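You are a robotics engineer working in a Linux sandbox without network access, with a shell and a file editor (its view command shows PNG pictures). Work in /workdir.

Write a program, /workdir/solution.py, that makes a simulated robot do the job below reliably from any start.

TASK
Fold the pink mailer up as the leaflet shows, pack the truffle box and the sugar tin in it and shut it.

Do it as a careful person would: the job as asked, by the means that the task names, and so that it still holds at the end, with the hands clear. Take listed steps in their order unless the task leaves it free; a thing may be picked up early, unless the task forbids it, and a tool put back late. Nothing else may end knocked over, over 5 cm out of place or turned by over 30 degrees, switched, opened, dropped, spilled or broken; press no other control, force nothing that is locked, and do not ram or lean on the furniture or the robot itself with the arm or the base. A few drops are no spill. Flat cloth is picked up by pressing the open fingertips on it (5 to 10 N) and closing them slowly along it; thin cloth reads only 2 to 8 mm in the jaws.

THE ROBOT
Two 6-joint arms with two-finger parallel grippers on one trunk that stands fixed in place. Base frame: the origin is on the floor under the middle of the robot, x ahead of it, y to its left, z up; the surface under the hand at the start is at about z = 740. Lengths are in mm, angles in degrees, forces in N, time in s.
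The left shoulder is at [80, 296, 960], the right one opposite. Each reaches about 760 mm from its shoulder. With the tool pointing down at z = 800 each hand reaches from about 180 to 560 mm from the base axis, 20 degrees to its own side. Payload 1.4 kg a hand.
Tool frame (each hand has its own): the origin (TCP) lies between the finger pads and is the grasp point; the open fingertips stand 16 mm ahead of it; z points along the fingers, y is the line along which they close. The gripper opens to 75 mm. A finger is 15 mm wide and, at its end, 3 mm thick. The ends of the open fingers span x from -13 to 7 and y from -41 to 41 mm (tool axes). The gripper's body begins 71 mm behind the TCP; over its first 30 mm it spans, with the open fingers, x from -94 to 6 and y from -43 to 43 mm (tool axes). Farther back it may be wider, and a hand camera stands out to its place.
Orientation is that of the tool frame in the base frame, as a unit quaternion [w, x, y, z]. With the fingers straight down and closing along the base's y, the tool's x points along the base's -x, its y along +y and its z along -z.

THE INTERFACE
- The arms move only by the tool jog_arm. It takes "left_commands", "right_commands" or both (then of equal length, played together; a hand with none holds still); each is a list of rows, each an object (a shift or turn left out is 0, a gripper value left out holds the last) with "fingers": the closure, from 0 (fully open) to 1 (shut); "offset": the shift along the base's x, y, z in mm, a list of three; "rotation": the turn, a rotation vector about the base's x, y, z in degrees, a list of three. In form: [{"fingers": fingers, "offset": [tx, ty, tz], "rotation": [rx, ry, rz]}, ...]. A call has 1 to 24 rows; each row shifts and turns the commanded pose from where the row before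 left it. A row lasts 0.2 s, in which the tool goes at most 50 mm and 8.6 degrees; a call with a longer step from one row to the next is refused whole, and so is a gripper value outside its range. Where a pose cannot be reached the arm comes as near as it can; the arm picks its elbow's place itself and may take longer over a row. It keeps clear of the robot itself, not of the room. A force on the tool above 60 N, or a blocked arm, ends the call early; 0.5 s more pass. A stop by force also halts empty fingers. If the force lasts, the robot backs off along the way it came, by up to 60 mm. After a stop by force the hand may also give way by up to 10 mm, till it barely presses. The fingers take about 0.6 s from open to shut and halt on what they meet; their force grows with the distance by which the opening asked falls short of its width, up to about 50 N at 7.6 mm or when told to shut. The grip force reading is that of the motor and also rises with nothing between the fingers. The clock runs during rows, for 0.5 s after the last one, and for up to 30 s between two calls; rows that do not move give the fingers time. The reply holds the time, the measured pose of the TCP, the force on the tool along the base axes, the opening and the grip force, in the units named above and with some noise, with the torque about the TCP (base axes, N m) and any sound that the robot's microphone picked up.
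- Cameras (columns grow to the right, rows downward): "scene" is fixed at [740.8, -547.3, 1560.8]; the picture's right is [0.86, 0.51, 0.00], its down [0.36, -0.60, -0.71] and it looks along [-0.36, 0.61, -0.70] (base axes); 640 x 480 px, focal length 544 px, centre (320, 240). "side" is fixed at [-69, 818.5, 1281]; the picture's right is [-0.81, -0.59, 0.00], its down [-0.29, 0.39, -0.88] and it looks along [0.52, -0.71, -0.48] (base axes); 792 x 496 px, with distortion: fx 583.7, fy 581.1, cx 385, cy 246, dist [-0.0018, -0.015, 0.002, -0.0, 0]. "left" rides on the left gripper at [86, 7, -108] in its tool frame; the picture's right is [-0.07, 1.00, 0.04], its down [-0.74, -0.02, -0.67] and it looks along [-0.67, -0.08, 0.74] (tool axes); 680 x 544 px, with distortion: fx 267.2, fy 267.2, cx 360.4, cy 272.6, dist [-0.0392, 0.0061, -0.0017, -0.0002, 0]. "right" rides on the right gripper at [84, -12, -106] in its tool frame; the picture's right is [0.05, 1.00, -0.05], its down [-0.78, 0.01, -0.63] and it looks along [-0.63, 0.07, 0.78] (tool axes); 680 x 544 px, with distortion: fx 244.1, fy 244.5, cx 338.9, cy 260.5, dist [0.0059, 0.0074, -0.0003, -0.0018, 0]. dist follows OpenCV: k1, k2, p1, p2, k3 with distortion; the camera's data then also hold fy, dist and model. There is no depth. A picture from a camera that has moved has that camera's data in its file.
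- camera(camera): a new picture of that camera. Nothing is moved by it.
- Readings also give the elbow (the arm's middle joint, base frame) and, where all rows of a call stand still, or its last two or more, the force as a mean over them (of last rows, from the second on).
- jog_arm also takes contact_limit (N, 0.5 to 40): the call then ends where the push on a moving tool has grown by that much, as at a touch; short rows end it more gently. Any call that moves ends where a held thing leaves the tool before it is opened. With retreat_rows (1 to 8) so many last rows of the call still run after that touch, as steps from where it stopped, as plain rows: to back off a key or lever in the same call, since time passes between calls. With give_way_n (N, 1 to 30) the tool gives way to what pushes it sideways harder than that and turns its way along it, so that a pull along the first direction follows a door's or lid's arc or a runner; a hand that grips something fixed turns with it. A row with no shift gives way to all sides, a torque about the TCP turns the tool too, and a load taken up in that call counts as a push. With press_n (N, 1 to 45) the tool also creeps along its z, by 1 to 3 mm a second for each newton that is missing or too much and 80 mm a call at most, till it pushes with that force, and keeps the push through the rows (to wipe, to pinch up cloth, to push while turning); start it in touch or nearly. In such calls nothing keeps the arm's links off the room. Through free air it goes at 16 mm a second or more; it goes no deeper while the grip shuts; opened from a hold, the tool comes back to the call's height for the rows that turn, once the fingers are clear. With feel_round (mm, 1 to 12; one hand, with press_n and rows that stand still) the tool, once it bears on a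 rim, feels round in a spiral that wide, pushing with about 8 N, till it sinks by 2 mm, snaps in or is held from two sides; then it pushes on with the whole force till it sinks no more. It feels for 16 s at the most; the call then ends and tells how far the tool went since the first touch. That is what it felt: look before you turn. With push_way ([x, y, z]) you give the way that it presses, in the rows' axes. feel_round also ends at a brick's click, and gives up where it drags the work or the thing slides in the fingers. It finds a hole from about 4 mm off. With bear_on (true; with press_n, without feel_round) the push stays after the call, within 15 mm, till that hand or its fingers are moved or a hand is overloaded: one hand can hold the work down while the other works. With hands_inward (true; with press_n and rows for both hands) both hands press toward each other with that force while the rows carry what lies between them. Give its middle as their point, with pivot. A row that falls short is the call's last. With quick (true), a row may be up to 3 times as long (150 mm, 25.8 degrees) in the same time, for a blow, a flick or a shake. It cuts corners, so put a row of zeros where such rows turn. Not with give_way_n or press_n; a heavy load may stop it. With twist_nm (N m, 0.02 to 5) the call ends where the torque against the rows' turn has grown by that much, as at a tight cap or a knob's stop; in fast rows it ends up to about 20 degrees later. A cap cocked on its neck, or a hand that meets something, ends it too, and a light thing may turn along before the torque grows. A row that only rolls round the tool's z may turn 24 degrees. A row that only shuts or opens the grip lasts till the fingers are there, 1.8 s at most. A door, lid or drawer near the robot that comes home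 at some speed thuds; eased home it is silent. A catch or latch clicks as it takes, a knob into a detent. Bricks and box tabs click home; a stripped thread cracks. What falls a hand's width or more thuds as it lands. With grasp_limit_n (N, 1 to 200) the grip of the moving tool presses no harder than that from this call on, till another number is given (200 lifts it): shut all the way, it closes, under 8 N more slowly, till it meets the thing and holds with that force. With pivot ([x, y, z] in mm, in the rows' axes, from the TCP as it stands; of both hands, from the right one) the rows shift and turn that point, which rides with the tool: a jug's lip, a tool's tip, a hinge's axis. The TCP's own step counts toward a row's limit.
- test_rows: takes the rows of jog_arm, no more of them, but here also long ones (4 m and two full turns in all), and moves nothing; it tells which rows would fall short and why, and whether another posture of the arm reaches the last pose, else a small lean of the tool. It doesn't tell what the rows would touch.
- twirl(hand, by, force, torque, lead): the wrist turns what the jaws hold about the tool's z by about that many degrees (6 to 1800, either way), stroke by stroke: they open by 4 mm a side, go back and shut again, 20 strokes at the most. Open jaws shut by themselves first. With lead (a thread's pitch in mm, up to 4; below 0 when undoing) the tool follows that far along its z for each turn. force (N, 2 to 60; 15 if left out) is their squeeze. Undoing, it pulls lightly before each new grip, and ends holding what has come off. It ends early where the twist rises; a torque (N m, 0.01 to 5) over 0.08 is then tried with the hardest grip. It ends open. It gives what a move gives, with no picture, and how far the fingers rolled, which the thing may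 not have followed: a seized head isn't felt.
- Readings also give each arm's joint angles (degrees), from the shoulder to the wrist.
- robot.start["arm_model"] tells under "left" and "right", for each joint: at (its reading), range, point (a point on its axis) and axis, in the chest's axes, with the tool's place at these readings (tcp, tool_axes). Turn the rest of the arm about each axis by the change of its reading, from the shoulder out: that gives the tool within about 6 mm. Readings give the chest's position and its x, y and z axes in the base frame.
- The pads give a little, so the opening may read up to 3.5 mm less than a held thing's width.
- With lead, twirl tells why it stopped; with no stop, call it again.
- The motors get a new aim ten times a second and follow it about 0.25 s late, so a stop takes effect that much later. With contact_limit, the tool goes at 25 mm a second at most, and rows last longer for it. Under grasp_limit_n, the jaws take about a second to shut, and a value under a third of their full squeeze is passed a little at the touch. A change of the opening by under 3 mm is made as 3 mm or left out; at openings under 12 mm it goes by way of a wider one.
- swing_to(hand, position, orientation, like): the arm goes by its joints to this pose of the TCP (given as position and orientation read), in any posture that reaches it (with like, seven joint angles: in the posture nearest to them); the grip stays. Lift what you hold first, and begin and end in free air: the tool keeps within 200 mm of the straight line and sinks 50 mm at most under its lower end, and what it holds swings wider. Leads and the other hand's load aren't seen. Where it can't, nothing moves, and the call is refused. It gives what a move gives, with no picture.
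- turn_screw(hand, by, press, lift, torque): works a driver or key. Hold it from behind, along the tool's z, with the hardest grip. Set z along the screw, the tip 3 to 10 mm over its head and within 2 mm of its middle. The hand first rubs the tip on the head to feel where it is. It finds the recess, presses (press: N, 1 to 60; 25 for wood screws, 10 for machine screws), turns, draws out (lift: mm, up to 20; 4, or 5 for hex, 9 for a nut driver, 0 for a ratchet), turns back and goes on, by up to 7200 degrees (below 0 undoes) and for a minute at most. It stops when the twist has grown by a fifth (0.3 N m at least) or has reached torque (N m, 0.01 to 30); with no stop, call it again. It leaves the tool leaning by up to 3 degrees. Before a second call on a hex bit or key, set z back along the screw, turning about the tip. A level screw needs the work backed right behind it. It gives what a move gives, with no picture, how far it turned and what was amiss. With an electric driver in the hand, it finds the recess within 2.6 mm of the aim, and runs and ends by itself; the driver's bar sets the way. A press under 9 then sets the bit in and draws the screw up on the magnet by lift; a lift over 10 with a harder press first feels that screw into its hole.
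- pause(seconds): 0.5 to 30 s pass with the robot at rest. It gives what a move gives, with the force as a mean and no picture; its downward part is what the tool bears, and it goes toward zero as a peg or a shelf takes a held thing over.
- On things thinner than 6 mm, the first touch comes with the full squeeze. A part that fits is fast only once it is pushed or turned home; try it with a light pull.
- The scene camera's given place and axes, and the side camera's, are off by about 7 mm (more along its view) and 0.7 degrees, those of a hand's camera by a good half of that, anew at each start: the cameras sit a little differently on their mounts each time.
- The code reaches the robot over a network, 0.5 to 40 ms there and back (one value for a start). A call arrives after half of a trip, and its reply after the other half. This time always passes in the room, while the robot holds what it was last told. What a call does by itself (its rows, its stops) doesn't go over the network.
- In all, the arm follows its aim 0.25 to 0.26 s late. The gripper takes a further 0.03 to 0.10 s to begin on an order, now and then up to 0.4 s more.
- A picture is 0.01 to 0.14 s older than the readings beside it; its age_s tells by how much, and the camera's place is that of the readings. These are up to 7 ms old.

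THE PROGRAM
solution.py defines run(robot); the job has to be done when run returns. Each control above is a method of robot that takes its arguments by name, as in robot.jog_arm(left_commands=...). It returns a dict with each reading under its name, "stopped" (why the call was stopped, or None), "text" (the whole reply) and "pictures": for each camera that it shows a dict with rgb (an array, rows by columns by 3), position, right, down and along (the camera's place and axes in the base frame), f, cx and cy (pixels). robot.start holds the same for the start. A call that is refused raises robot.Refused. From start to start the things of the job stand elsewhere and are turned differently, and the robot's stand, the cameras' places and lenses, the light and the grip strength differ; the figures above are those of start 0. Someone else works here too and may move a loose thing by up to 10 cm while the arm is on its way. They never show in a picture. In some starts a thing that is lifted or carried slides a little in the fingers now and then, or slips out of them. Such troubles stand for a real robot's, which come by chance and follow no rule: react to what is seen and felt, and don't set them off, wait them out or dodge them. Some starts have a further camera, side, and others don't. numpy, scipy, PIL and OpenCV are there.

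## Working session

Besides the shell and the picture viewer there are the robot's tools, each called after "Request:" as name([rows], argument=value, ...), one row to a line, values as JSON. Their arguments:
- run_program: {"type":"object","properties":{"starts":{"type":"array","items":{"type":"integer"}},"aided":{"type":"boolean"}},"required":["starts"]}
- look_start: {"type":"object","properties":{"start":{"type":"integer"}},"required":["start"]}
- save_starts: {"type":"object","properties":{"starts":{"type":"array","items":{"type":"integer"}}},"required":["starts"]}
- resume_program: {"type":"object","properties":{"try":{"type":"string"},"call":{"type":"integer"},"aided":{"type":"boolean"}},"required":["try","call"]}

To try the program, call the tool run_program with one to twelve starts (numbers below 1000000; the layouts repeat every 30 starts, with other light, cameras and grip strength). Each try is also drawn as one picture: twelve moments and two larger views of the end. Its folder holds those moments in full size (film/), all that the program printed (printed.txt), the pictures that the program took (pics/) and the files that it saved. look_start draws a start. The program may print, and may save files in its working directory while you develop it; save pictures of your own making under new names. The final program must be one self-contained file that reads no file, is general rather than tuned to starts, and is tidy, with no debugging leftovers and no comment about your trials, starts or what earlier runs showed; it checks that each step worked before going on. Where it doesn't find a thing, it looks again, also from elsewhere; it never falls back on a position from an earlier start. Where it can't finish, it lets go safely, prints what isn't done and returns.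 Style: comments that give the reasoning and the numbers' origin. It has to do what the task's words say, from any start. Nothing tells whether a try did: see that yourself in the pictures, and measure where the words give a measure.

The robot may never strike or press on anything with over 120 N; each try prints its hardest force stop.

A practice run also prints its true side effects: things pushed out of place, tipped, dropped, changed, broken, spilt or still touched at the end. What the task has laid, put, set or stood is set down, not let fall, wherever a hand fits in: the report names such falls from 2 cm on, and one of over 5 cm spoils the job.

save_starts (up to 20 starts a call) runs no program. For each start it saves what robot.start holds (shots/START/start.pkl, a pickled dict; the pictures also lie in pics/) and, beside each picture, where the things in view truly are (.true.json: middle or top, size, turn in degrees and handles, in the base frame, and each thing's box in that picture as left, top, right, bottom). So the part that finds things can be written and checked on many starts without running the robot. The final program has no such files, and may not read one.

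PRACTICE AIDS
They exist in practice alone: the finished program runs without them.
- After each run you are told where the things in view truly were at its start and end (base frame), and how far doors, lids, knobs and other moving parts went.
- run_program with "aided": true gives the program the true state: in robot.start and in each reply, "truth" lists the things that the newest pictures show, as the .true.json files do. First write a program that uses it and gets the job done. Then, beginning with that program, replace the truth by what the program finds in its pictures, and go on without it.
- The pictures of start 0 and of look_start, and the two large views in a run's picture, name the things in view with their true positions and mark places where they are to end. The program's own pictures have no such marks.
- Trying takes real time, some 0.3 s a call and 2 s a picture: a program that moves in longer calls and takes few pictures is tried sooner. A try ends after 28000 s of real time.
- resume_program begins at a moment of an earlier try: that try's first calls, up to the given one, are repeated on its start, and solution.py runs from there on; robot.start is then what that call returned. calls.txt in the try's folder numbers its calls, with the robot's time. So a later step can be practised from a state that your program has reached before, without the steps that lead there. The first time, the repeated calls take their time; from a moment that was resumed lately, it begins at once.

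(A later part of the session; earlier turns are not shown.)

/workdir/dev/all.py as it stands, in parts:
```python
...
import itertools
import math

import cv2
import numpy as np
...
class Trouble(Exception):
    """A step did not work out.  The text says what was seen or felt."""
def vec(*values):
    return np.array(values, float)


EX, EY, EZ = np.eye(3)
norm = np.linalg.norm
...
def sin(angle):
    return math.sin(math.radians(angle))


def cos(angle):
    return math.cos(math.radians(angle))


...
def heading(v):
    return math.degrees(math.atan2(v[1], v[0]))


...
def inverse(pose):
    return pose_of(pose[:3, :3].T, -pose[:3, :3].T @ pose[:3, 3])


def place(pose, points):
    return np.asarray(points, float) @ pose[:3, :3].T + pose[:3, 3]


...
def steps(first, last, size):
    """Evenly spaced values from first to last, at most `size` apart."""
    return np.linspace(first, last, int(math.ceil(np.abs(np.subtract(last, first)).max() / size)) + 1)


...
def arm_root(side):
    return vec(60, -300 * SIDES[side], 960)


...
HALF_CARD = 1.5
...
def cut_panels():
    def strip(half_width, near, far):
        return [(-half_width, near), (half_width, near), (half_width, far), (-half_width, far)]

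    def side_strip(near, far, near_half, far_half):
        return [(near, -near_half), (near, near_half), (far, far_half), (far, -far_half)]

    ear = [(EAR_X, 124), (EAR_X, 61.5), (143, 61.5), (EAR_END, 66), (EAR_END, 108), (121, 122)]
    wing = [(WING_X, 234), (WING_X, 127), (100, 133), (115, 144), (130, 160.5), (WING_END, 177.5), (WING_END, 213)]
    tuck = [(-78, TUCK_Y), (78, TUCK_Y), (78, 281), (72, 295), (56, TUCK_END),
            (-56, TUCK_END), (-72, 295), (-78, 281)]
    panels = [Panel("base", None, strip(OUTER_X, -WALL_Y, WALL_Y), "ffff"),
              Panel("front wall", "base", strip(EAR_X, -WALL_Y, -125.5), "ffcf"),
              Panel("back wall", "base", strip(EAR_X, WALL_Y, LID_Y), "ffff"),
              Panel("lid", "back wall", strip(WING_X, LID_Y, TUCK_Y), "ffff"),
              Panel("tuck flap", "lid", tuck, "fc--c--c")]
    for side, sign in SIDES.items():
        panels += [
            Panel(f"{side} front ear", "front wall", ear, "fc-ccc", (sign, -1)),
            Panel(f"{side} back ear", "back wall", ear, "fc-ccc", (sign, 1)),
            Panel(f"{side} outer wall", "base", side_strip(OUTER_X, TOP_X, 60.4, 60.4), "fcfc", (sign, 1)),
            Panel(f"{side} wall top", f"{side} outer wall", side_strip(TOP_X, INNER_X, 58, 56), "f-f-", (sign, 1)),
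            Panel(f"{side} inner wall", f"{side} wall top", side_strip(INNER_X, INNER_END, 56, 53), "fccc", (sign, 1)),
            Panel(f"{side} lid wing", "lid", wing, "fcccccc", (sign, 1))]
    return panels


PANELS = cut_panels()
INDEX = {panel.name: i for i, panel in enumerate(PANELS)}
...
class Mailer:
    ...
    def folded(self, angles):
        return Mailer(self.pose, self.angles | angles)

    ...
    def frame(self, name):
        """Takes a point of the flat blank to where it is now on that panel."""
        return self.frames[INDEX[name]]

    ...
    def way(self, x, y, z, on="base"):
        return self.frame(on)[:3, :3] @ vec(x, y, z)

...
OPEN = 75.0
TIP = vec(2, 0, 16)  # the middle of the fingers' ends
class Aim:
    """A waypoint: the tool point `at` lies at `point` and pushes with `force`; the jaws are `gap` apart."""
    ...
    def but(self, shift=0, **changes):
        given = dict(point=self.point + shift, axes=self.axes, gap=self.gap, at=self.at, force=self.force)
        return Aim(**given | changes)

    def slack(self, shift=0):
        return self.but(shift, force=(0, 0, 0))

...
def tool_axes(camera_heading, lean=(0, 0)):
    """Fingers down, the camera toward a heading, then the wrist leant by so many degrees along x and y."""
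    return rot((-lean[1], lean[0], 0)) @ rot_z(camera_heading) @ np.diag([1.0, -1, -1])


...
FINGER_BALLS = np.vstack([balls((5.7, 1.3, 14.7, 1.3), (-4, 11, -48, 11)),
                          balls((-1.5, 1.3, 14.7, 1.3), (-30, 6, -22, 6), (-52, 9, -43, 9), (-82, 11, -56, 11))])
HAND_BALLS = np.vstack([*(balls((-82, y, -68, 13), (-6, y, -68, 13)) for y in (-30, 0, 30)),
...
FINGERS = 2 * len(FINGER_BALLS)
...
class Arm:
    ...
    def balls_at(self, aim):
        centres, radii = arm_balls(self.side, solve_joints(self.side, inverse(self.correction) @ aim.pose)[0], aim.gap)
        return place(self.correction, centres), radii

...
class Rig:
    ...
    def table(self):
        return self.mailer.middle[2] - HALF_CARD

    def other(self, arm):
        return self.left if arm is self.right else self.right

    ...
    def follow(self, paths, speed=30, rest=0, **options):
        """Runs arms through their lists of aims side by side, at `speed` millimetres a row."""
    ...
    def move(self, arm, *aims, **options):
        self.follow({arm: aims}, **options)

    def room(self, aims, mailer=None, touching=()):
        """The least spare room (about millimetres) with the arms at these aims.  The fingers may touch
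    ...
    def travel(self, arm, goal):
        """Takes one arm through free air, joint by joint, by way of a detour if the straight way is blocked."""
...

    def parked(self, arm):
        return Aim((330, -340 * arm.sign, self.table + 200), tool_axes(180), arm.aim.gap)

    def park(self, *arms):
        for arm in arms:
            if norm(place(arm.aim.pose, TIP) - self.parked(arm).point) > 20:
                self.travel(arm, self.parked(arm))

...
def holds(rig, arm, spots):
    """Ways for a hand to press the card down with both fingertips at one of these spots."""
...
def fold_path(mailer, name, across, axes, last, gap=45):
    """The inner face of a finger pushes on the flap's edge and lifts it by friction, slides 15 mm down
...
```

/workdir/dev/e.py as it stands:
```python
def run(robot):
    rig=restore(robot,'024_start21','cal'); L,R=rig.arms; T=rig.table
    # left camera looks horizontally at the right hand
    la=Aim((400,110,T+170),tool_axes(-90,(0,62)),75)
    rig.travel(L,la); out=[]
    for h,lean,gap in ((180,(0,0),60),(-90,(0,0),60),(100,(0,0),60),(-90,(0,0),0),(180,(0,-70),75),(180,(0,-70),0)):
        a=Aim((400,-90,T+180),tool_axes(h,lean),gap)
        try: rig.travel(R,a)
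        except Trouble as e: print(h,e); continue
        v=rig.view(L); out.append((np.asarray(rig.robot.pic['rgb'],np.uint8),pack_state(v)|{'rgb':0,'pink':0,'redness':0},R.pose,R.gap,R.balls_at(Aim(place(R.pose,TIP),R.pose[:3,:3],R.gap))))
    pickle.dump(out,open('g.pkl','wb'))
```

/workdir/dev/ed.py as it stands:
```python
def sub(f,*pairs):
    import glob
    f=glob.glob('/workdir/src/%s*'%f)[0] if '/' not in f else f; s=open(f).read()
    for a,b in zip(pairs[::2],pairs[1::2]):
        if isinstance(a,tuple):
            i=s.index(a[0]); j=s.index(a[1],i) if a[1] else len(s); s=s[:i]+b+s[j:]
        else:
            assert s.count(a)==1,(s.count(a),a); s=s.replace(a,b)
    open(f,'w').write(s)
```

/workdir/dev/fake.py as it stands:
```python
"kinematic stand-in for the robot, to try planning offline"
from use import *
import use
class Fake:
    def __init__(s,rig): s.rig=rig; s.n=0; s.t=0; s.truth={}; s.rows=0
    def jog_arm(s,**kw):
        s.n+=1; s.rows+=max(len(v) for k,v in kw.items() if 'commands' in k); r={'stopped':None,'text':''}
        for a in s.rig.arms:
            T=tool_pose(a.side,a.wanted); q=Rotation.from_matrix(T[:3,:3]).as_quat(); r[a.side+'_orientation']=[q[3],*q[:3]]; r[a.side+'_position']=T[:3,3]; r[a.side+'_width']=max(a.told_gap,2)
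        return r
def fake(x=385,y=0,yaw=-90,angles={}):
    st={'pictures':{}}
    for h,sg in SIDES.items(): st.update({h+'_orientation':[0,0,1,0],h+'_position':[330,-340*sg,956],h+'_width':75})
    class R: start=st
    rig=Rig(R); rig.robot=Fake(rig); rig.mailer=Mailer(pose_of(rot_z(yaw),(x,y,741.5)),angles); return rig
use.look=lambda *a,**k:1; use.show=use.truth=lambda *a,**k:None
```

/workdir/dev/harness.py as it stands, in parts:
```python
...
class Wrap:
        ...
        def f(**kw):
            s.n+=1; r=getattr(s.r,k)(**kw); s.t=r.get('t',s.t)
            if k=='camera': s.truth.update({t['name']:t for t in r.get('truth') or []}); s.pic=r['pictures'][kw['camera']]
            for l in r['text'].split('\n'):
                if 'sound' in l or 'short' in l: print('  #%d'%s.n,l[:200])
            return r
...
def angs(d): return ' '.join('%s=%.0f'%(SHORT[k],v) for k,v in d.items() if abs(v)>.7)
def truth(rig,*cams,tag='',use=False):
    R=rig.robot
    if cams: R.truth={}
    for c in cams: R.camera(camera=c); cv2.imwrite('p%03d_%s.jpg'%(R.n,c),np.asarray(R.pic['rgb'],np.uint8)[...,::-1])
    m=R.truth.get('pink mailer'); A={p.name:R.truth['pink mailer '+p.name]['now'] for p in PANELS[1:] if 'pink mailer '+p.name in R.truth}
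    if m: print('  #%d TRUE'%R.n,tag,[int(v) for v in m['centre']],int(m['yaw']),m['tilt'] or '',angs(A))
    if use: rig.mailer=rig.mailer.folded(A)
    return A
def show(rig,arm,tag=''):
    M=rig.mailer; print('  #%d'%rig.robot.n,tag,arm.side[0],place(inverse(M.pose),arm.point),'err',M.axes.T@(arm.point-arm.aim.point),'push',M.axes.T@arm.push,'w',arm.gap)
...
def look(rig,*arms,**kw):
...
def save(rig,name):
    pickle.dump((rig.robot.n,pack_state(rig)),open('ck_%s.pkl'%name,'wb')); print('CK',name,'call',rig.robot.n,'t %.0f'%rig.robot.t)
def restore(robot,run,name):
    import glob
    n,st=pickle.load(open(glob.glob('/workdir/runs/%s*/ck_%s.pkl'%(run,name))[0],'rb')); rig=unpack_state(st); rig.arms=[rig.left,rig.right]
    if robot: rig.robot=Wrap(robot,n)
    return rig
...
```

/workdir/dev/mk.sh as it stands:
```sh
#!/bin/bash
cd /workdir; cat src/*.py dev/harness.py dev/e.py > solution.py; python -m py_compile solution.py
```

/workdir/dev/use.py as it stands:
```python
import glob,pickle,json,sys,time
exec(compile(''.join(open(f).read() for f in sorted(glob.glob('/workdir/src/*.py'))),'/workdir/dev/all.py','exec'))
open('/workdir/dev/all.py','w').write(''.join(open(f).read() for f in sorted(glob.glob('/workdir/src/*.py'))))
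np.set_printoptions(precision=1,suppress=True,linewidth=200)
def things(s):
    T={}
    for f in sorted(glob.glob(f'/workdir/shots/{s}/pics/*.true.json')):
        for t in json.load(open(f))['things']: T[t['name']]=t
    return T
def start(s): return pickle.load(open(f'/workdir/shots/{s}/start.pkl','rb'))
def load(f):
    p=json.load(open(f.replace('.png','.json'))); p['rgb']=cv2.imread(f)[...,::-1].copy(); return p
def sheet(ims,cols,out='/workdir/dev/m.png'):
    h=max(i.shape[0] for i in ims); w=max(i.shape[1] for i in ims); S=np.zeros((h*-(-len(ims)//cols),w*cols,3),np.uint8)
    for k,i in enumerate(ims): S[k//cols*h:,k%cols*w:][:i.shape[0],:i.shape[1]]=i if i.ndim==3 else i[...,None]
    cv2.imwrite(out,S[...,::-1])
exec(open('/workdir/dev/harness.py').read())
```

View /workdir/dev/m.png

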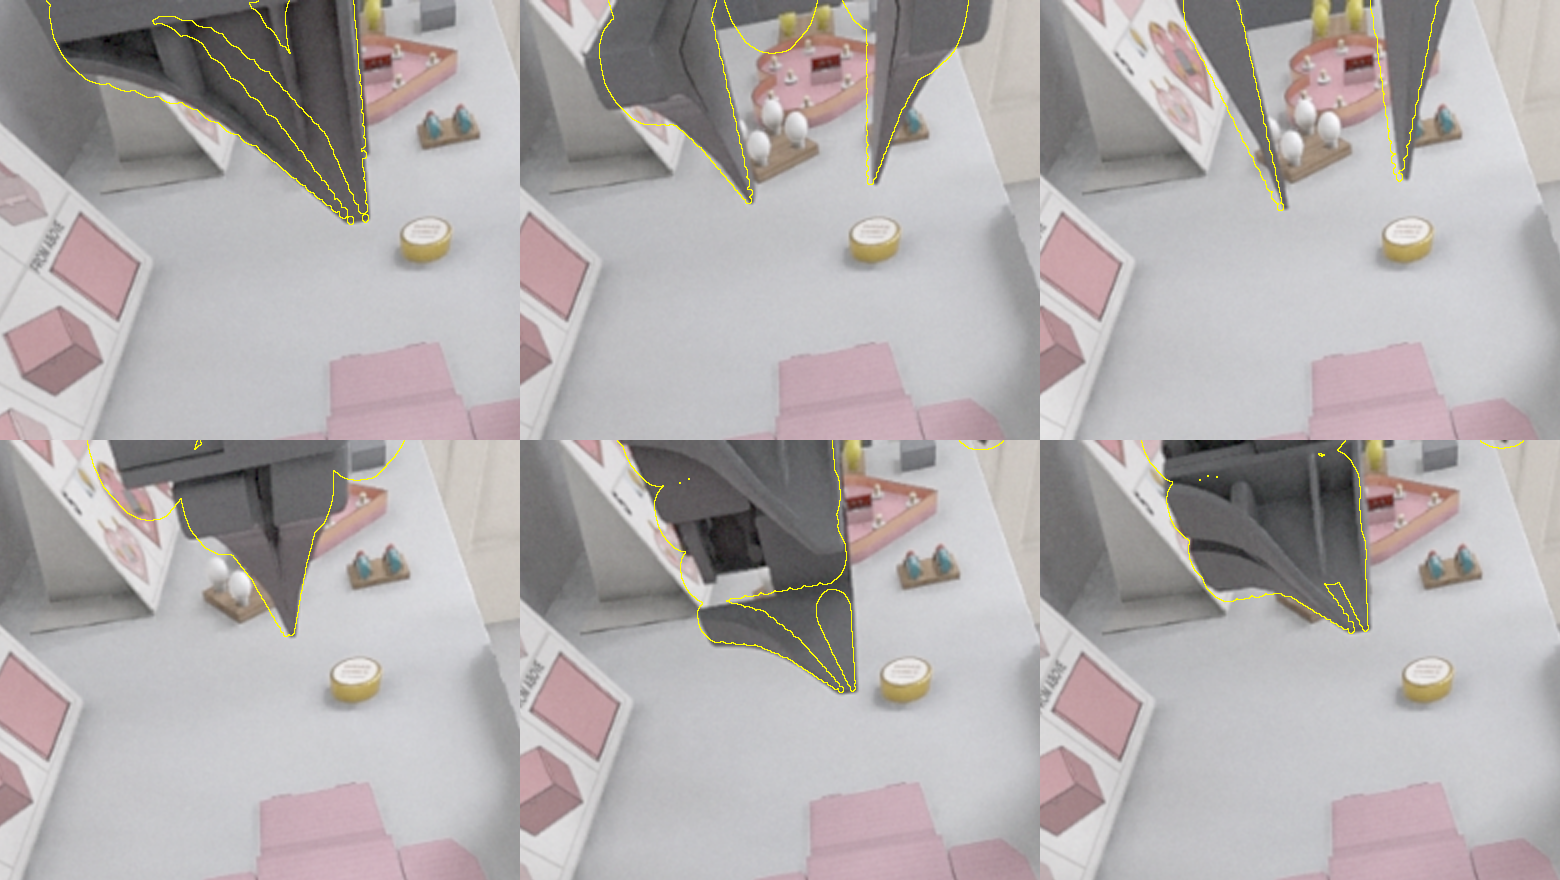

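```bash
cd /workdir/dev; grep -n "fold front" ../runs/024_start21/printed.txt; python - <<'E'
from ed import sub
sub('e_','(-52, 9, -43, 9), (-82, 11, -56, 11))','(-52, 9, -43, 10), (-82, 12, -58, 15))')
from fake import *
rig=restore(None,'024_start21','cal'); L,R=rig.arms; M=rig.mailer
axes=M.axes@tool_axes(0,(0,-10)); a0=fold_path(M,'front wall',60,axes,160)[0][0]
for i,h in enumerate(holds(rig,L,[(-60,50)])):
    print(i,M.axes.T@h.axes[:,2]*10,[int(rig.room({R:a0.slack(z*EZ),L:h},None,INDEX)) for z in (0,30,60)])
E
```

```text
5:fold front wall 60 0 [-60.   50.    1.5] [ 6.3 -2.1 -7.4]
0 [ 1.4  2.2 -9.7] [40, 35, 26]
1 [ 0.4  2.6 -9.7] [19, 14, 23]
2 [ 2.2  1.4 -9.7] [41, 36, 27]
3 [-0.7  2.5 -9.7] [-7, -19, -1]
4 [ 2.6  0.3 -9.7] [44, 38, 28]
5 [-1.7  1.9 -9.7] [15, 11, 11]
6 [ 2.5 -0.8 -9.7] [45, 41, 30]
7 [ 2.8  4.2 -8.7] [9, 4, 9]
8 [ 0.7  4.9 -8.7] [-5, -11, -5]
9 [ 4.3  2.6 -8.7] [27, 23, 27]
10 [-1.4  4.8 -8.7] [-34, -14, -15]
11 [ 5.   0.6 -8.7] [43, 43, 43]
12 [-3.3  3.7 -8.7] [-2, -4, -6]
13 [ 4.7 -1.6 -8.7] [43, 43, 43]
14 [ 3.7  5.6 -7.4] [13, 13, 13]
15 [ 1.   6.6 -7.4] [-18, -18, -9]
16 [ 5.7  3.5 -7.4] [13, 13, 13]
17 [-1.9  6.4 -7.4] [-46, -50, -45]
18 [ 6.6  0.8 -7.4] [13, 13, 13]
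19 [-4.4  5.  -7.4] [-11, -19, -32]
20 [ 6.3 -2.1 -7.4] [13, 13, 13]
```

```bash
cd /workdir/dev; python - <<'E'
from ed import sub
sub('b_','''        self.axis = np.cross(EZ, self.outward[0])
''','''        self.axis, self.away = np.cross(EZ, self.outward[0]), -self.outward[0]
        self.length, self.crease_length = np.ptp(self.corners @ self.away), norm(along[0])

    def spot(self, radius, across):
        """The point of the outer face that lies `radius` from the crease, at `across` along it."""
        return self.away * (self.corners[0] @ self.away + radius) + np.abs(self.axis) * across - HALF_CARD * EZ
''','''INDEX = {panel.name: i for i, panel in enumerate(PANELS)}
''','''PANEL = {panel.name: panel for panel in PANELS}
INDEX = {panel.name: i for i, panel in enumerate(PANELS)}
''','PANELS[INDEX[name]].parent','PANEL[name].parent',
'''    def first_hit(''','''    def lying(self):
        """The panels that lie flat on the table."""
        return [panel.name for panel, frame in zip(PANELS, self.frames) if frame[2, 2] > cos(3)]

    def first_hit(''')
sub('c_','PANELS[INDEX[name]]','PANEL[name]')
sub('e_','''    def room(self, aims, mailer=None, touching=()):
        """The least spare room (about millimetres) with the arms at these aims.  The fingers may touch
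        the table and the panels named."""''','''    def room(self, aims, mailer=None, touching=()):
        """The least spare room (about millimetres) with the arms at these aims.  Fingers may touch the
        table and card that lies on it, those of the first arm also the panels named."""''',
'''            centres, radii = arm.balls_at(aim)
            spare +=''','''            centres, radii = arm.balls_at(aim)
            allowed = [*mailer.lying(), *(() if shapes else touching)]
            spare +=''','centres[:FINGERS], touching)','centres[:FINGERS], allowed)')
sub('g_',', touching=INDEX)',')')
E
cat > ../src/h_strokes.py <<'E'
# ------------------------------------------------------------------------------------------------
# Strokes.  A stroke is a list of stages: an aim for the working hand, and the mailer as it is then.
# The first and the last stage lie in free air.
# ------------------------------------------------------------------------------------------------

CREASE_STIFFNESS = 0.013  # N mm per degree, for each millimetre of crease
HOLD_FORCE = 20.0


def crease_torque(name, angle):
    """About what it takes (N mm) to bend a crease this far for the first time."""
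    return CREASE_STIFFNESS * PANEL[name].crease_length * min(angle, 0.45 * angle + 4)


def side_angles(side, outer, fold):
    """A side wall's three creases.  The two at its top lie 7 mm apart and share their fold."""
    return {f"{side} outer wall": outer, f"{side} wall top": fold / 2, f"{side} inner wall": fold / 2}


def finger_tip(axes, gap, toward):
    """The lowest point of the inner face of the finger that lies toward this side."""
    return vec(2 - np.clip(40 * axes[2, 0], -4.5, 4.5), math.copysign(gap / 2, axes[:, 1] @ toward), 16)


def scoop_stroke(mailer, arm, name, folds, push, across, pitch, gap=45):
    """The inner face of a finger pushes on the edge of a flat flap and lifts it by friction, slides 15 mm
    down its outer face as it comes upright, and folds it over.  `folds` lists the creases' angles."""
    panel = PANEL[name]
    homeward = panel.axis * np.sign(mailer.way(*panel.axis) @ (arm_root(arm.side) - mailer.middle))
    axes = mailer.axes @ tool_axes(heading(homeward), 8 * panel.away + pitch * homeward)
    at = finger_tip(axes, gap, mailer.way(*panel.away))
    stages = []
    for angles in folds:
        state, slope = mailer.folded(angles), sum(angles.values())
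        along = state.way(*panel.away, on=name)
        depth = np.clip((slope - 25) / 3, 0, 15)
        point = state.point(*panel.spot(panel.length, across), on=name) + depth * (axes[:, 2] if slope < 80 else -along)
        lift = max(crease_torque(name, angles[name]) / (panel.length - depth), min(slope / 8, 1.2))
        force = state.way(0, 0, lift, on=name) - along * np.interp(slope, (12, 35, 70), (push, 5, 0))
        stages.append((Aim(point, axes, gap, at, force), state))
    # The flap follows the finger back, instead of snapping up.
    back = [(aim.slack(), state) for aim, state in stages[:-10:-2]]
    return [(stages[0][0].slack(mailer.way(*panel.away) * 8 + 30 * EZ), mailer), *stages, *back,
            (back[-1][0].but(40 * EZ), back[-1][1])]


def plough_stage(state, name, parent, radius, across, slant, camera_way, spare):
    """The jaws straddle a crease: one fingertip bears on the flap, the other finger stays `spare` behind
    the flap's parent.  The fingers point along the parent, turned by `slant` away from the camera's side."""
    behind, away = state.way(0, 0, -1, on=parent), state.way(*PANEL[name].away, on=parent)
    sideways = state.way(*camera_way, on=parent)
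    z, x = -away * cos(slant) - sideways * sin(slant), sideways * cos(slant) - away * sin(slant)
    axes = np.c_[x, np.cross(z, x), z]
    point = state.point(*PANEL[name].spot(radius, across), on=name)
    gap = min(OPEN, place(inverse(state.frame(parent)), point)[2] + HALF_CARD + spare)
    return Aim(point, axes, gap, (2, -math.copysign(gap / 2, axes[:, 1] @ behind), 16)), state


def choose(options, room_of, enough=8):
    """The first of the options that leaves enough room, or else the one that leaves most."""
    best = (-np.inf, None)
    for option in options:
        least = np.inf
        for room in room_of(option):
            least = min(least, room)
            if least <= best[0]:
                break
        best = max(best, (least, option), key=lambda entry: entry[0])
        if best[0] >= enough:
            break
    if best[0] < -4:
        raise Trouble("the hands find no room")
    debug("room %.0f" % best[0])
    return best[1]


def holds(rig, arm, spots):
    """Ways for a hand to press the card down with both fingertips at one of these spots."""
    for x, y in spots:
        point = rig.mailer.point(x, y, HALF_CARD)
        for lean, turn in itertools.product((15, 30, 42), (0, 25, -25, 45, -45, 75, -75)):
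            toward = heading(arm_root(arm.side) - point) + turn
            axes = tool_axes(toward, lean * vec(cos(toward), sin(toward)))
            yield Aim(point, axes, 40, (6.5, 0, 16), -HOLD_FORCE * EZ)


def key_stages(stroke):
    return [stroke[round(share * (len(stroke) - 1))] for share in (0.75, 0, 0.4, 1, 0.06, 0.2, 0.6, 0.85)]


def set_up(rig, arm, plans, touching, spots):
    """Picks one of the plans (each makes a stroke for a mailer) and a hold that goes with it, brings both
    hands there and presses the card down.  Gives the stroke, made for the mailer as seen from there."""
    holder, before = rig.other(arm), rig.mailer

    def options():
        possible = [hold for hold in holds(rig, holder, spots) if rig.room({holder: hold}) > 0]
        for plan in plans:
            stages = key_stages(plan(before))
            if all(rig.room({arm: aim}, state, touching) > -4 for aim, state in stages):
                yield from ((plan, stages, hold) for hold in possible)

    def room_of(option):
        _, stages, hold = option
        yield from (rig.room({arm: aim, holder: hold}, state, touching) for aim, state in stages)
        yield from (rig.room({arm: aim, holder: hold.slack(25 * EZ)}, state, touching) for aim, state in stages[1:4:2])

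    plan, stages, hold = choose(options(), room_of)
    debug(plan.keywords, place(inverse(before.pose), hold.point), before.axes.T @ hold.axes[:, 2] * 10)
    rig.bring({holder: hold.slack(25 * EZ), arm: stages[1][0]})
    look(rig, arm, holder)
    hold = hold.but(point=place(rig.mailer.pose @ inverse(before.pose), hold.point))
    stroke = plan(rig.mailer)
    rig.follow({arm: [stroke[0][0]], holder: [hold.slack(), hold]}, speed=15)
    return [aim for aim, _ in stroke]


def work(rig, arm, *aims, **options):
    """Moves one hand while the holding hand pushes against it, since the card slides easily on the table."""
    hold = rig.other(arm).aim
    against = [hold.but(force=vec(*-aim.force[:2], hold.force[2])) for aim in aims]
    rig.follow({arm: aims, rig.other(arm): against}, **options)


def let_go(rig, holder):
    rig.move(holder, holder.aim.slack(), holder.aim.slack(25 * EZ), speed=20)


E
cat > ../src/i_flaps.py <<'E'
# ------------------------------------------------------------------------------------------------
# Folding the tray.  The card keeps only a good half of any bend, so a flap that is to stand upright
# by itself has to be folded nearly flat first.
# ------------------------------------------------------------------------------------------------


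def scoop(rig, arm, name, folds, push, acrosses, spots):
    """Lifts a flap off the table and folds it over, while the other hand holds the blank at one of the spots."""
    plans = (partial(scoop_stroke, arm=arm, name=name, folds=folds, push=push, across=across, pitch=pitch)
             for pitch in (0, 12, 24, 36) for across in acrosses)
    _, at_edge, *aims = set_up(rig, arm, plans, folds[0], spots)
    behind = rig.mailer.way(*PANEL[name].away)
    # The fingertip sticks to the table, so it may only just touch it on its way to the edge.
    outside = at_edge.slack(5 * behind)
    work(rig, arm, outside.but(6 * EZ), outside.but(-1.5 * EZ), speed=12)
    floor = np.clip((arm.point - outside.point)[2] - 1.5, -4, 0) * EZ
    work(rig, arm, at_edge.but(floor), speed=4, rest=2)
    show(rig, arm)
    found = floor + behind * np.clip((arm.point - at_edge.point) @ behind, -5, 1)
    work(rig, arm, *(aim.but(found * np.clip(2 - k / 8, 0, 1)) for k, aim in enumerate(aims)), speed=12)
    let_go(rig, rig.other(arm))
    look(rig, arm, rig.other(arm), creases={crease: 5 for crease in folds[0]})


def slopes(last):
    """The angles of a fold's stages: close together while the flap hangs on the finger by friction."""
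    return np.r_[np.arange(0, 12, 2), np.arange(12, 70, 5), steps(72, last, 8)]


def crease_front_wall(rig, arm):
    folds = [{"front wall": angle} for angle in slopes(172)]
    scoop(rig, arm, "front wall", folds, 9, (40 * arm.sign, 55 * arm.sign),
          [(-x * arm.sign, y) for x in (20, 40, 60, 80) for y in (50, 80)])


def crease_back_ear(rig, arm):
    folds = [{f"{arm.side} back ear": angle} for angle in slopes(168)]
    scoop(rig, arm, f"{arm.side} back ear", folds, 7, (85,),
          [(-x * arm.sign, y) for y in (85, 60, 35) for x in (40, 70)])


def crease_side(rig, arm):
    outers = np.interp(slopes(160), (40, 110), (0, 20))
    folds = [side_angles(arm.side, outer, slope - outer) for slope, outer in zip(slopes(160), outers)]
    scoop(rig, arm, f"{arm.side} inner wall", folds, 7, (0,),
          [(-x * arm.sign, y) for y in (0, 15, -15) for x in (20, 0, 40)])


def pinch_stroke(mailer, name, radius, across, slant, camera_way):
    """Sweeps an upright flap round its crease and pinches it nearly flat on its parent."""
    def stage(angle, spare, off=0):
        state = mailer.folded({name: angle})
        aim = plough_stage(state, name, PANEL[name].parent, radius, across, slant, camera_way, spare)[0]
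        return aim.but(state.way(0, 0, -off, on=name)), state

    def wide(angle):
        return 12 + radius * (1 - sin(min(angle, 90)))

    first = mailer.angles[name]
    start, end = stage(first, wide(first), 15), stage(90, wide(90), 10)
    return [(start[0].but(-45 * start[0].axes[:, 2]), mailer), start,
            *(stage(angle, wide(angle)) for angle in steps(first, 120, 12)),
            *(stage(angle, spare) for angle, spare in ((132, 8), (144, 4), (156, 0), (170, 0), (170, 0), (170, 0))),
            stage(140, 12), stage(115, 12), end, (end[0].but(-60 * end[0].axes[:, 2]), end[1])]


def crease_front_ear(rig, arm):
    name = f"{arm.side} front ear"
    plans = (partial(pinch_stroke, name=name, radius=40, across=-90, slant=slant, camera_way=EY)
             for slant in (-48, -56, -40))
    _, *aims = set_up(rig, arm, plans, (name, "front wall"), [(-x * arm.sign, y) for y in (15, 0, 30) for x in (40, 60, 20)])
    work(rig, arm, *aims, speed=12)
    let_go(rig, rig.other(arm))
    look(rig, arm, rig.other(arm), creases={name: 5})


E
python - <<'E'
from ed import sub
sub('a_','import math\n','import math\nfrom functools import partial\n')
sub('e_','''    def parked(self, arm):''','''    def bring(self, goals):
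        """Takes the arms to their goals in turn.  The second first makes way if it has to."""
        (first, goal), *_ = goals.items()
        if self.room({first: goal, self.other(first): self.other(first).aim}) < min(15, self.room({first: goal})):
            self.park(self.other(first))
        for arm, goal in goals.items():
            self.travel(arm, goal)

    def parked(self, arm):''')
open('harness.py','a').write('''def debug(*a): print('  ',*[{k:v for k,v in x.items() if isinstance(v,(int,float,str))} if isinstance(x,dict) else x for x in a])\n''')
E
cat > t.py <<'E'
from fake import *
rig=fake(382,38,-86); L,R=rig.arms
def st(f,arm,**a):
    t=time.time(); f(rig,arm); rig.mailer=rig.mailer.folded({k.replace('_',' '):v for k,v in a.items()}); print(f.__name__,rig.robot.n,rig.robot.rows,'%.1f'%(time.time()-t))
st(crease_front_wall,R,front_wall=90)
st(crease_back_ear,L,left_back_ear=88)
st(crease_back_ear,R,right_back_ear=88)
st(crease_front_ear,R,right_front_ear=88)
st(crease_side,R)
E
python t.py
```

```text
   room 12
   {'name': 'front wall', 'push': 9, 'across': 55, 'pitch': 0} [-80.   50.    1.5] [ 6.5 -1.7 -7.4]
crease_front_wall 8 103 0.8
   room 13
   {'name': 'left back ear', 'push': 7, 'across': 85, 'pitch': 0} [40.  85.   1.5] [-6.5  1.4 -7.4]
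crease_back_ear 17 201 0.3
   room 13
   {'name': 'right back ear', 'push': 7, 'across': 85, 'pitch': 12} [-70.   35.    1.5] [-1.1  4.9 -8.7]
crease_back_ear 26 307 0.4
   room 15
   {'name': 'right front ear', 'radius': 40, 'across': -90, 'slant': -48} [-40.   15.    1.5] [ 1.6  2.1 -9.7]
crease_front_ear 34 418 0.3
   room 13
   {'name': 'right inner wall', 'push': 7, 'across': 0, 'pitch': 0} [-20.    0.    1.5] [ 5.   0.3 -8.7]
crease_side 43 540 0.4
```

```bash
cd /workdir; cat >> dev/harness.py <<'E'
def step(rig,f,*a,name=None,cams=('scene',)):
    name=name or f.__name__+''.join('_'+x.side[0] for x in a if hasattr(x,'side')); print('==',name)
    try: f(rig,*a)
    finally: t=rig.robot.truth; truth(rig,*cams,keep=True,use=CHEAT)
    save(rig,name)
E
cd dev; python - <<'E'
from ed import sub
sub('./harness.py',"tag='',use=False):","tag='',use=False,keep=False):","if cams: R.truth={}","if cams and not keep: R.truth={}")
E
cat > e.py <<'E'
CHEAT=True; VERBOSE=False
def run(robot):
    rig=restore(robot,'024_start21','cal'); L,R=rig.arms
    step(rig,crease_front_wall,R); step(rig,crease_back_ear,L); step(rig,crease_back_ear,R); step(rig,crease_front_ear,R); step(rig,crease_side,R)
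E
./mk.sh
```

```text
(no output)
```

Request:
resume_program(try="024_start21", call=53, aided=true)

```text
start 21: the program crashed; ended at 188 s after 43 calls; force stops 0; side effects: none; picture: runs/027_start21/film.png
truly, at the start (base frame, mm): pink mailer middle [382.0, 38.0, 747.0], turned -86.0 degrees; truffle box middle [544.0, 301.0, 755.0], turned 23.0 degrees; pink mailer inside top [386.0, 38.0, 748.0], turned -86.0 degrees; sugar tin middle [346.0, -356.0, 754.0], turned 160.0 degrees; pink mailer right front ear middle [300.0, -85.0, 747.0], turned to -0.0 degrees (shut 90.0, open 0.0); pink mailer right wall top middle [394.0, -126.0, 746.0], turned to 0.0 degrees (shut 90.0, open 0.0); pink mailer right outer wall middle [392.0, -89.0, 747.0], turned to -0.0 degrees (shut 90.0, open 0.0); pink mailer right inner wall middle [397.0, -162.0, 746.0], turned to 0.0 degrees (shut 90.0, open 0.0); copper post middle [259.0, 445.0, 776.0], turned 49.0 degrees; copper post middle [250.0, 502.0, 776.0], turned -23.0 degrees; copper post middle [292.0, 380.0, 776.0], turned -50.0 degrees; pink mailer front wall middle [290.0, 30.0, 747.0], turned to 0.0 degrees (shut 90.0, open 0.0); copper post middle [254.0, 605.0, 776.0], turned -49.0 degrees; pink mailer right back ear middle [482.0, -71.0, 747.0], turned to -0.0 degrees (shut 90.0, open 0.0); pink mailer back wall middle [474.0, 45.0, 747.0], turned to 0.0 degrees (shut 90.0, open 0.0); napkin holder middle [477.0, 493.0, 760.0], turned -79.0 degrees
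truly, at the end (base frame, mm): pink mailer middle [388.0, 20.0, 747.0], turned -78.0 degrees; truffle box middle [544.0, 301.0, 755.0], turned 23.0 degrees; pink mailer inside top [392.0, 21.0, 748.0], turned -78.0 degrees; sugar tin middle [346.0, -356.0, 754.0], turned 160.0 degrees; pink mailer right back ear middle [496.0, -52.0, 773.0], turned to 84.6 degrees (shut 90.0, open 0.0); pink mailer left back ear middle [459.0, 130.0, 773.0], turned to 83.2 degrees (shut 90.0, open 0.0); pink mailer back wall middle [479.0, 39.0, 747.0], turned to -0.0 degrees (shut 90.0, open 0.0); pink mailer left outer wall middle [363.0, 145.0, 747.0], turned to 0.0 degrees (shut 90.0, open 0.0); pink mailer left wall top middle [355.0, 181.0, 747.0], turned to -0.0 degrees (shut 90.0, open 0.0); pink mailer front wall middle [298.0, 1.0, 747.0], turned to 0.3 degrees (shut 90.0, open 0.0); pink mailer right lid wing middle [590.0, -47.0, 747.0], turned to 0.0 degrees (shut 90.0, open 0.0); pink mailer left front ear middle [275.0, 116.0, 747.0], turned to 0.0 degrees (shut 90.0, open 0.0); pink mailer right outer wall middle [414.0, -104.0, 747.0], turned to 0.0 degrees (shut 90.0, open 0.0); pink mailer lid middle [568.0, 57.0, 747.0], turned to 0.0 degrees (shut 90.0, open 0.0); pink mailer left inner wall middle [348.0, 216.0, 747.0], turned to -0.0 degrees (shut 90.0, open 0.0); pink mailer right wall top middle [421.0, -140.0, 747.0], turned to -0.0 degrees (shut 90.0, open 0.0)
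truly, parts that move: pink mailer right front ear turns from 90 (shut) to 0 (open) degrees: -0 at the start, -0 to -0 on the way, 0 at the end; pink mailer right wall top turns from 90 (shut) to 0 (open) degrees: 0 at the start, 0 to 0 on the way, -0 at the end; pink mailer right outer wall turns from 90 (shut) to 0 (open) degrees: -0 at the start, -0 to -0 on the way, 0 at the end; pink mailer right inner wall turns from 90 (shut) to 0 (open) degrees: 0 at the start, 0 to 0 on the way, 0 at the end; pink mailer front wall turns from 90 (shut) to 0 (open) degrees: 0 at the start, 0 to 0.3 on the way, 0.3 at the end; pink mailer right back ear turns from 90 (shut) to 0 (open) degrees: -0 at the start, -0 to 122.1 on the way, 84.6 at the end; pink mailer back wall turns from 90 (shut) to 0 (open) degrees: 0 at the start, 0 to 0 on the way, -0 at the end; pink mailer left inner wall turns from 90 (shut) to 0 (open) degrees: -0 at the start, -0 to -0 on the way, -0 at the end
== crease_front_wall_r
   room 13
   {'name': 'front wall', 'push': 9, 'across': 55, 'pitch': 0} [-80.   50.    1.5] [ 6.4 -1.9 -7.4]
  #60  r [  64.3 -120.3   -1.5] err [9.3 5.2 1.2] push [-1.4  7.6  0.1] w 45.4
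  #66 TRUE  [392, 33, 747] -80  
CK crease_front_wall_r call 66 t 132
== crease_back_ear_l
   room 12
   {'name': 'left back ear', 'push': 7, 'across': 85, 'pitch': 0} [40.  85.   1.5] [-6.3  2.2 -7.4]
  #74  l [-146.4   82.4   -1.8] err [-0.4 -2.6  2. ] push [ 6.9  0.3 -1. ] w 45.7
  #80 TRUE  [392, 33, 747] -80  lbe=83
CK crease_back_ear_l call 80 t 157
== crease_back_ear_r
   room 13
   {'name': 'right back ear', 'push': 7, 'across': 85, 'pitch': 12} [-40.   35.    1.5] [ 4.5  4.9 -7.4]
  #89  r [146.4  84.8  -1. ] err [ 0.4 -0.2  1.8] push [-6.9  0.5 -1.4] w 45.4
  #95 TRUE  [388, 20, 747] -78  lbe=83 rbe=85
CK crease_back_ear_r call 95 t 188
== crease_front_ear_r
  #96 TRUE  [388, 20, 747] -78  lbe=83 rbe=85
Traceback (most recent call last):
  File "solution.py", line 1194, in run
    step(rig,crease_front_wall,R); step(rig,crease_back_ear,L); step(rig,crease_back_ear,R); step(rig,crease_front_ear,R); step(rig,crease_side,R)
                                                                                             ~~~~^^^^^^^^^^^^^^^^^^^^^^^^
  File "solution.py", line 1188, in step
    try: f(rig,*a)
         ~^^^^^^^^
  File "solution.py", line 1116, in crease_front_ear
    _, *aims = set_up(rig, arm, plans, (name, "front wall"), [(-x * arm.sign, y) for y in (15, 0, 30) for x in (40, 60, 20)])
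               ~~~~~~^^^^^^^^^^^^^^^^^^^^^^^^^^^^^^^^^^^^^^^^^^^^^^^^^^^^^^^^^^^^^^^^^^^^^^^^^^^^^^^^^^^^^^^^^^^^^^^^^^^^^^^^
  File "solution.py", line 1025, in set_up
    plan, stages, hold = choose(options(), room_of)
                         ~~~~~~^^^^^^^^^^^^^^^^^^^^
  File "solution.py", line 989, in choose
    raise Trouble("the hands find no room")
<run_path>.Trouble: the hands find no room
```

```bash
cd /workdir; cat $(ls -d runs/* | tail -1)/printed.txt
```

```text
== crease_front_wall_r
   room 13
   {'name': 'front wall', 'push': 9, 'across': 55, 'pitch': 0} [-80.   50.    1.5] [ 6.4 -1.9 -7.4]
  #60  r [  64.3 -120.3   -1.5] err [9.3 5.2 1.2] push [-1.4  7.6  0.1] w 45.4
  #66 TRUE  [392, 33, 747] -80  
CK crease_front_wall_r call 66 t 132
== crease_back_ear_l
   room 12
   {'name': 'left back ear', 'push': 7, 'across': 85, 'pitch': 0} [40.  85.   1.5] [-6.3  2.2 -7.4]
  #74  l [-146.4   82.4   -1.8] err [-0.4 -2.6  2. ] push [ 6.9  0.3 -1. ] w 45.7
  #80 TRUE  [392, 33, 747] -80  lbe=83
CK crease_back_ear_l call 80 t 157
== crease_back_ear_r
   room 13
   {'name': 'right back ear', 'push': 7, 'across': 85, 'pitch': 12} [-40.   35.    1.5] [ 4.5  4.9 -7.4]
  #89  r [146.4  84.8  -1. ] err [ 0.4 -0.2  1.8] push [-6.9  0.5 -1.4] w 45.4
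  #95 TRUE  [388, 20, 747] -78  lbe=83 rbe=85
CK crease_back_ear_r call 95 t 188
== crease_front_ear_r
  #96 TRUE  [388, 20, 747] -78  lbe=83 rbe=85
Traceback (most recent call last):
  File "solution.py", line 1194, in run
    step(rig,crease_front_wall,R); step(rig,crease_back_ear,L); step(rig,crease_back_ear,R); step(rig,crease_front_ear,R); step(rig,crease_side,R)
                                                                                             ~~~~^^^^^^^^^^^^^^^^^^^^^^^^
  File "solution.py", line 1188, in step
    try: f(rig,*a)
         ~^^^^^^^^
  File "solution.py", line 1116, in crease_front_ear
    _, *aims = set_up(rig, arm, plans, (name, "front wall"), [(-x * arm.sign, y) for y in (15, 0, 30) for x in (40, 60, 20)])
               ~~~~~~^^^^^^^^^^^^^^^^^^^^^^^^^^^^^^^^^^^^^^^^^^^^^^^^^^^^^^^^^^^^^^^^^^^^^^^^^^^^^^^^^^^^^^^^^^^^^^^^^^^^^^^^
  File "solution.py", line 1025, in set_up
    plan, stages, hold = choose(options(), room_of)
                         ~~~~~~^^^^^^^^^^^^^^^^^^^^
  File "solution.py", line 989, in choose
    raise Trouble("the hands find no room")
<run_path>.Trouble: the hands find no room
```

```bash
cd /workdir/dev; cat > lk.py <<'E'
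from use import *
run=sys.argv[1]
for f in sorted(glob.glob('../runs/%s*/look*.pkl'%run)):
    d=pickle.load(open(f,'rb')); m=d['truth'].get('pink mailer',{}); print(f[-7:-4],m.get('centre'),m.get('yaw'),d['out'][0][:2,3],'%.1f'%heading(d['out'][0][:3,0]))
E
python lk.py 027
```

```text
057 [382.0, 38.0, 746.0] -86.0 [378.6  41.7] -84.6
065 [392.0, 33.0, 747.0] -80.0 [387.5  37.9] -78.8
071 [392.0, 33.0, 747.0] -80.0 [389.   36.7] -78.6
079 [392.0, 33.0, 747.0] -80.0 [388.6  37.6] -78.8
086 [388.0, 20.0, 746.0] -78.0 [384.1  26.8] -77.4
094 [388.0, 20.0, 747.0] -78.0 [384.9  25.2] -77.3
```

```bash
cd /workdir/dev; python - <<'E'
from ed import sub
sub('e_','steps(*ends, 5)[1:-1]','steps(*ends, 2.5)[1:-1]','place(aim.pose, TIP)[2] - self.table - 50)','place(aim.pose, TIP)[2] - self.table)',
'min(20, at_start - 3 + 3 * k, at_goal + 3 * (len(path) - k - 3))','min(30, at_start - 2 + 2 * k, at_goal + 2 * (len(path) - k - 3))',
'60 * EZ, -90','75 * EZ, -90',
('        if best[0] < -15:','        # What is left'),'''        if best[1] is None or min(map(spare, best[1])) < min(0, at_start, at_goal) - 4:
            raise Trouble(f"no free way for the {arm.side} arm")
        if best[0] < 0: debug("travel %.0f" % best[0])
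        # Every second point is a row, and the last rows slow down.
        *path, before, goal = start, *best[1]
        self.move(arm, *path[1::2], *(before.toward(goal, share) for share in (0, 0.7, 1)), speed=48)
''')
sub('h_',('def scoop_stroke','def plough_stage'),'''def fold_stroke(mailer, arm, name, folds, push, across, pitch, gap=45):
    """Folds a flap whose crease lies on the table; `folds` lists the creases' angles.  The inner face of a
    finger pushes on the flap's edge and lifts it by friction.  From 25 degrees on it can get behind the flap."""
    panel = PANEL[name]
    homeward = panel.axis * np.sign(mailer.way(*panel.axis) @ (arm_root(arm.side) - mailer.middle))
    axes = mailer.axes @ tool_axes(heading(homeward), 8 * panel.away + pitch * homeward)
    at = finger_tip(axes, gap, mailer.way(*panel.away))
    stages = []
    for angles in folds:
        state, slope = mailer.folded(angles), sum(angles.values())
        along = state.way(*panel.away, on=name)
        depth = np.clip((slope - 25) / 3, 0, 15) if push else min(15, 0.6 * panel.length * sin(min(slope, 90)))
        point = state.point(*panel.spot(panel.length, across), on=name) + depth * (axes[:, 2] if slope < 80 else -along)
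        lift = max(crease_torque(name, angles[name]) / (panel.length - depth), min(slope / 8, 1.2))
        force = state.way(0, 0, lift, on=name) - along * push * np.interp(slope, (12, 35, 70), (1, 0.6, 0))
        stages.append((Aim(point, axes, gap, at, force), state))
    # The flap follows the finger back, instead of snapping up.
    back = [(aim.slack(), state) for aim, state in stages[:-10:-2]]
    clear = mailer.way(*panel.away) * 8 + 30 * EZ
    return [(stages[0][0].slack(clear), mailer), *stages, *back, (back[-1][0].but(clear), back[-1][1])]


''',
('def holds','def key_stages'),'''def holds(rig, arm, points):
    """Ways for a hand to press the card down with both fingertips at one of these points."""
    for point, lean, turn in itertools.product(points, (15, 28, 40), (0, 25, -25, 45, -45, 75, -75)):
        toward = heading(arm_root(arm.side) - point) + turn
        axes = tool_axes(toward, lean * vec(cos(toward), sin(toward)))
        hold = Aim(point, axes, 40, (6.5, 0, 16), -HOLD_FORCE * EZ)
        if rig.room({arm: hold}) > 0:
            yield hold


def hold_points(mailer, stages):
    """Places on the blank that lie near the line of a stroke's push: the hold stands some 0.2 N m of twist."""
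    rows = (0, 25, -25, 45, 85) if "back wall" in mailer.lying() else (0, 20, -20)
    points = [mailer.point(x, y, HALF_CARD) for y in rows for x in (0, 20, -20, 45, -45, 70, -70)]
    twists = [max(abs(np.cross(aim.point - point, aim.force)[2]) for aim, _ in stages) for point in points]
    return [points[i] for i in np.argsort(twists, kind="stable") if twists[i] < 230]


''',
('def set_up','    def room_of'),'''def set_up(rig, arm, plans, touching):
    """Picks one of the plans (each makes a stroke for a mailer) and a hold that goes with it, brings both
    hands there and presses the card down.  Gives the stroke, made for the mailer as seen from there."""
    holder, before = rig.other(arm), rig.mailer

    def options():
        for plan in plans:
            stages = key_stages(plan(before))
            if all(rig.room({arm: aim}, state, touching) > -4 for aim, state in stages):
                yield from ((plan, stages, hold) for hold in holds(rig, holder, hold_points(before, stages)))

''','vec(*-aim.force[:2], hold.force[2])','vec(*-0.8 * aim.force[:2], hold.force[2])')
sub('g_',('    spots = sorted(','    rig.travel(arm, hold'),'''    points = sorted((rig.mailer.point(x, y, HALF_CARD) for x in (-50, 0, 50) for y in (-30, 30)),
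                    key=lambda point: norm(point - arm_root(arm.side)))
    hold = choose(holds(rig, arm, points), lambda aim: [rig.room({arm: aim.slack()})]).but(gap=0)
''')
sub('i_',('def scoop(','def pinch_stroke'),'''def fold_plans(arm, name, folds, push, acrosses):
    return (partial(fold_stroke, arm=arm, name=name, folds=folds, push=push, across=across, pitch=pitch)
            for pitch in (0, 12, 24, 36) for across in acrosses)


def finish_stroke(rig, arm, creases):
    let_go(rig, rig.other(arm))
    look(rig, arm, rig.other(arm), creases={crease: 5 for crease in creases})


def scoop(rig, arm, name, folds, push, acrosses):
    """Lifts a flat flap off the table, while the other hand holds the blank."""
    _, at_edge, *aims = set_up(rig, arm, fold_plans(arm, name, folds, push, acrosses), folds[0])
    behind = rig.mailer.way(*PANEL[name].away)
    # The fingertip sticks to the table, so it may only just touch it on its way to the edge.
    outside = at_edge.slack(5 * behind)
    work(rig, arm, outside.but(6 * EZ), outside.but(-1.5 * EZ), speed=12)
    floor = np.clip((arm.point - outside.point)[2] - 1.5, -4, 0) * EZ
    work(rig, arm, at_edge.but(floor), speed=4, rest=2)
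    show(rig, arm)
    found = floor + behind * np.clip((arm.point - at_edge.point) @ behind, -5, 1)
    work(rig, arm, *(aim.but(found * np.clip(2 - k / 8, 0, 1)) for k, aim in enumerate(aims)), speed=12)
    finish_stroke(rig, arm, folds[0])


def fold_over(rig, arm, name, last, acrosses):
    """Folds a flap that stands off the table to the angle `last`."""
    folds = [{name: angle} for angle in steps(rig.mailer.angles[name], last, 8)]
    _, first, *aims = set_up(rig, arm, fold_plans(arm, name, folds, 0, acrosses), [name])
    work(rig, arm, first.slack(rig.mailer.way(*PANEL[name].away) * 8), *aims, speed=12)
    finish_stroke(rig, arm, [name])


def slopes(last):
    """The angles of a scoop's stages: close together while the flap hangs on the finger by friction."""
    return np.r_[np.arange(0, 12, 2), np.arange(12, 70, 5), steps(72, last, 8)]


def stand_up(rig, arm, name, acrosses):
    scoop(rig, arm, name, [{name: angle} for angle in slopes(100)], 9, acrosses)
    truth(rig)
    fold_over(rig, arm, name, 175, acrosses)


def crease_front_wall(rig, arm):
    stand_up(rig, arm, "front wall", [x * arm.sign for x in (28, 45, 65)])


def crease_back_ear(rig, arm):
    stand_up(rig, arm, f"{arm.side} back ear", [85])


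def crease_side(rig, arm):
    outers = np.interp(slopes(160), (40, 110), (0, 20))
    folds = [side_angles(arm.side, outer, slope - outer) for slope, outer in zip(slopes(160), outers)]
    scoop(rig, arm, f"{arm.side} inner wall", folds, 7, [0])


''',', [(-x * arm.sign, y) for y in (15, 0, 30) for x in (40, 60, 20)])',')','''    let_go(rig, rig.other(arm))
    look(rig, arm, rig.other(arm), creases={name: 5})''','    finish_stroke(rig, arm, [name])')
E
cat > t.py <<'E'
from fake import *
rig=fake(382,38,-86); L,R=rig.arms
def fin(rig,arm,cr):
    let_go(rig,rig.other(arm)); rig.mailer=rig.mailer.folded({c:(88 if rig.mailer.angles[c]>5 or 'front ear' in c else 48) for c in cr})
use.finish_stroke=fin
def st(f,arm,**a):
    t=time.time(); f(rig,arm); print(f.__name__,rig.robot.n,rig.robot.rows,'%.1f'%(time.time()-t))
st(crease_front_wall,R); st(crease_back_ear,L); st(crease_back_ear,R); st(crease_front_ear,R); st(crease_side,R)
E
python t.py; ./mk.sh
```

```text
   room 9
   {'name': 'front wall', 'push': 9, 'across': 45, 'pitch': 12} [20.  85.   1.5] [ 5.9 -2.5 -7.7]
   room 12
   {'name': 'front wall', 'push': 0, 'across': 28, 'pitch': 24} [-70.   85.    1.5] [ 1.2  2.3 -9.7]
crease_front_wall 15 167 10.2
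   room 20
   {'name': 'left back ear', 'push': 9, 'across': 85, 'pitch': 0} [70.  85.   1.5] [-1.3  2.2 -9.7]
   travel -2
   room 11
   {'name': 'left back ear', 'push': 0, 'across': 85, 'pitch': 0} [70.  85.   1.5] [-4.5  1.2 -8.8]
crease_back_ear 31 327 1.2
   room 9
   {'name': 'right back ear', 'push': 9, 'across': 85, 'pitch': 0} [-45.   85.    1.5] [ 4.6  1.1 -8.8]
   travel -5
   room 9
   {'name': 'right back ear', 'push': 0, 'across': 85, 'pitch': 12} [-70.   25.    1.5] [ 2.6  3.9 -8.8]
   travel -9
   travel -6
crease_back_ear 46 497 5.8
   room 11
   {'name': 'right front ear', 'radius': 40, 'across': -90, 'slant': -48} [ 0.  -0.   1.5] [ 5.7 -3.  -7.7]
   travel -5
   travel -15
crease_front_ear 52 589 8.5
   room 13
   {'name': 'right inner wall', 'push': 7, 'across': 0, 'pitch': 0} [ 0.  -0.   1.5] [ 6.4  0.2 -7.7]
   travel -3
crease_side 60 685 4.7
```

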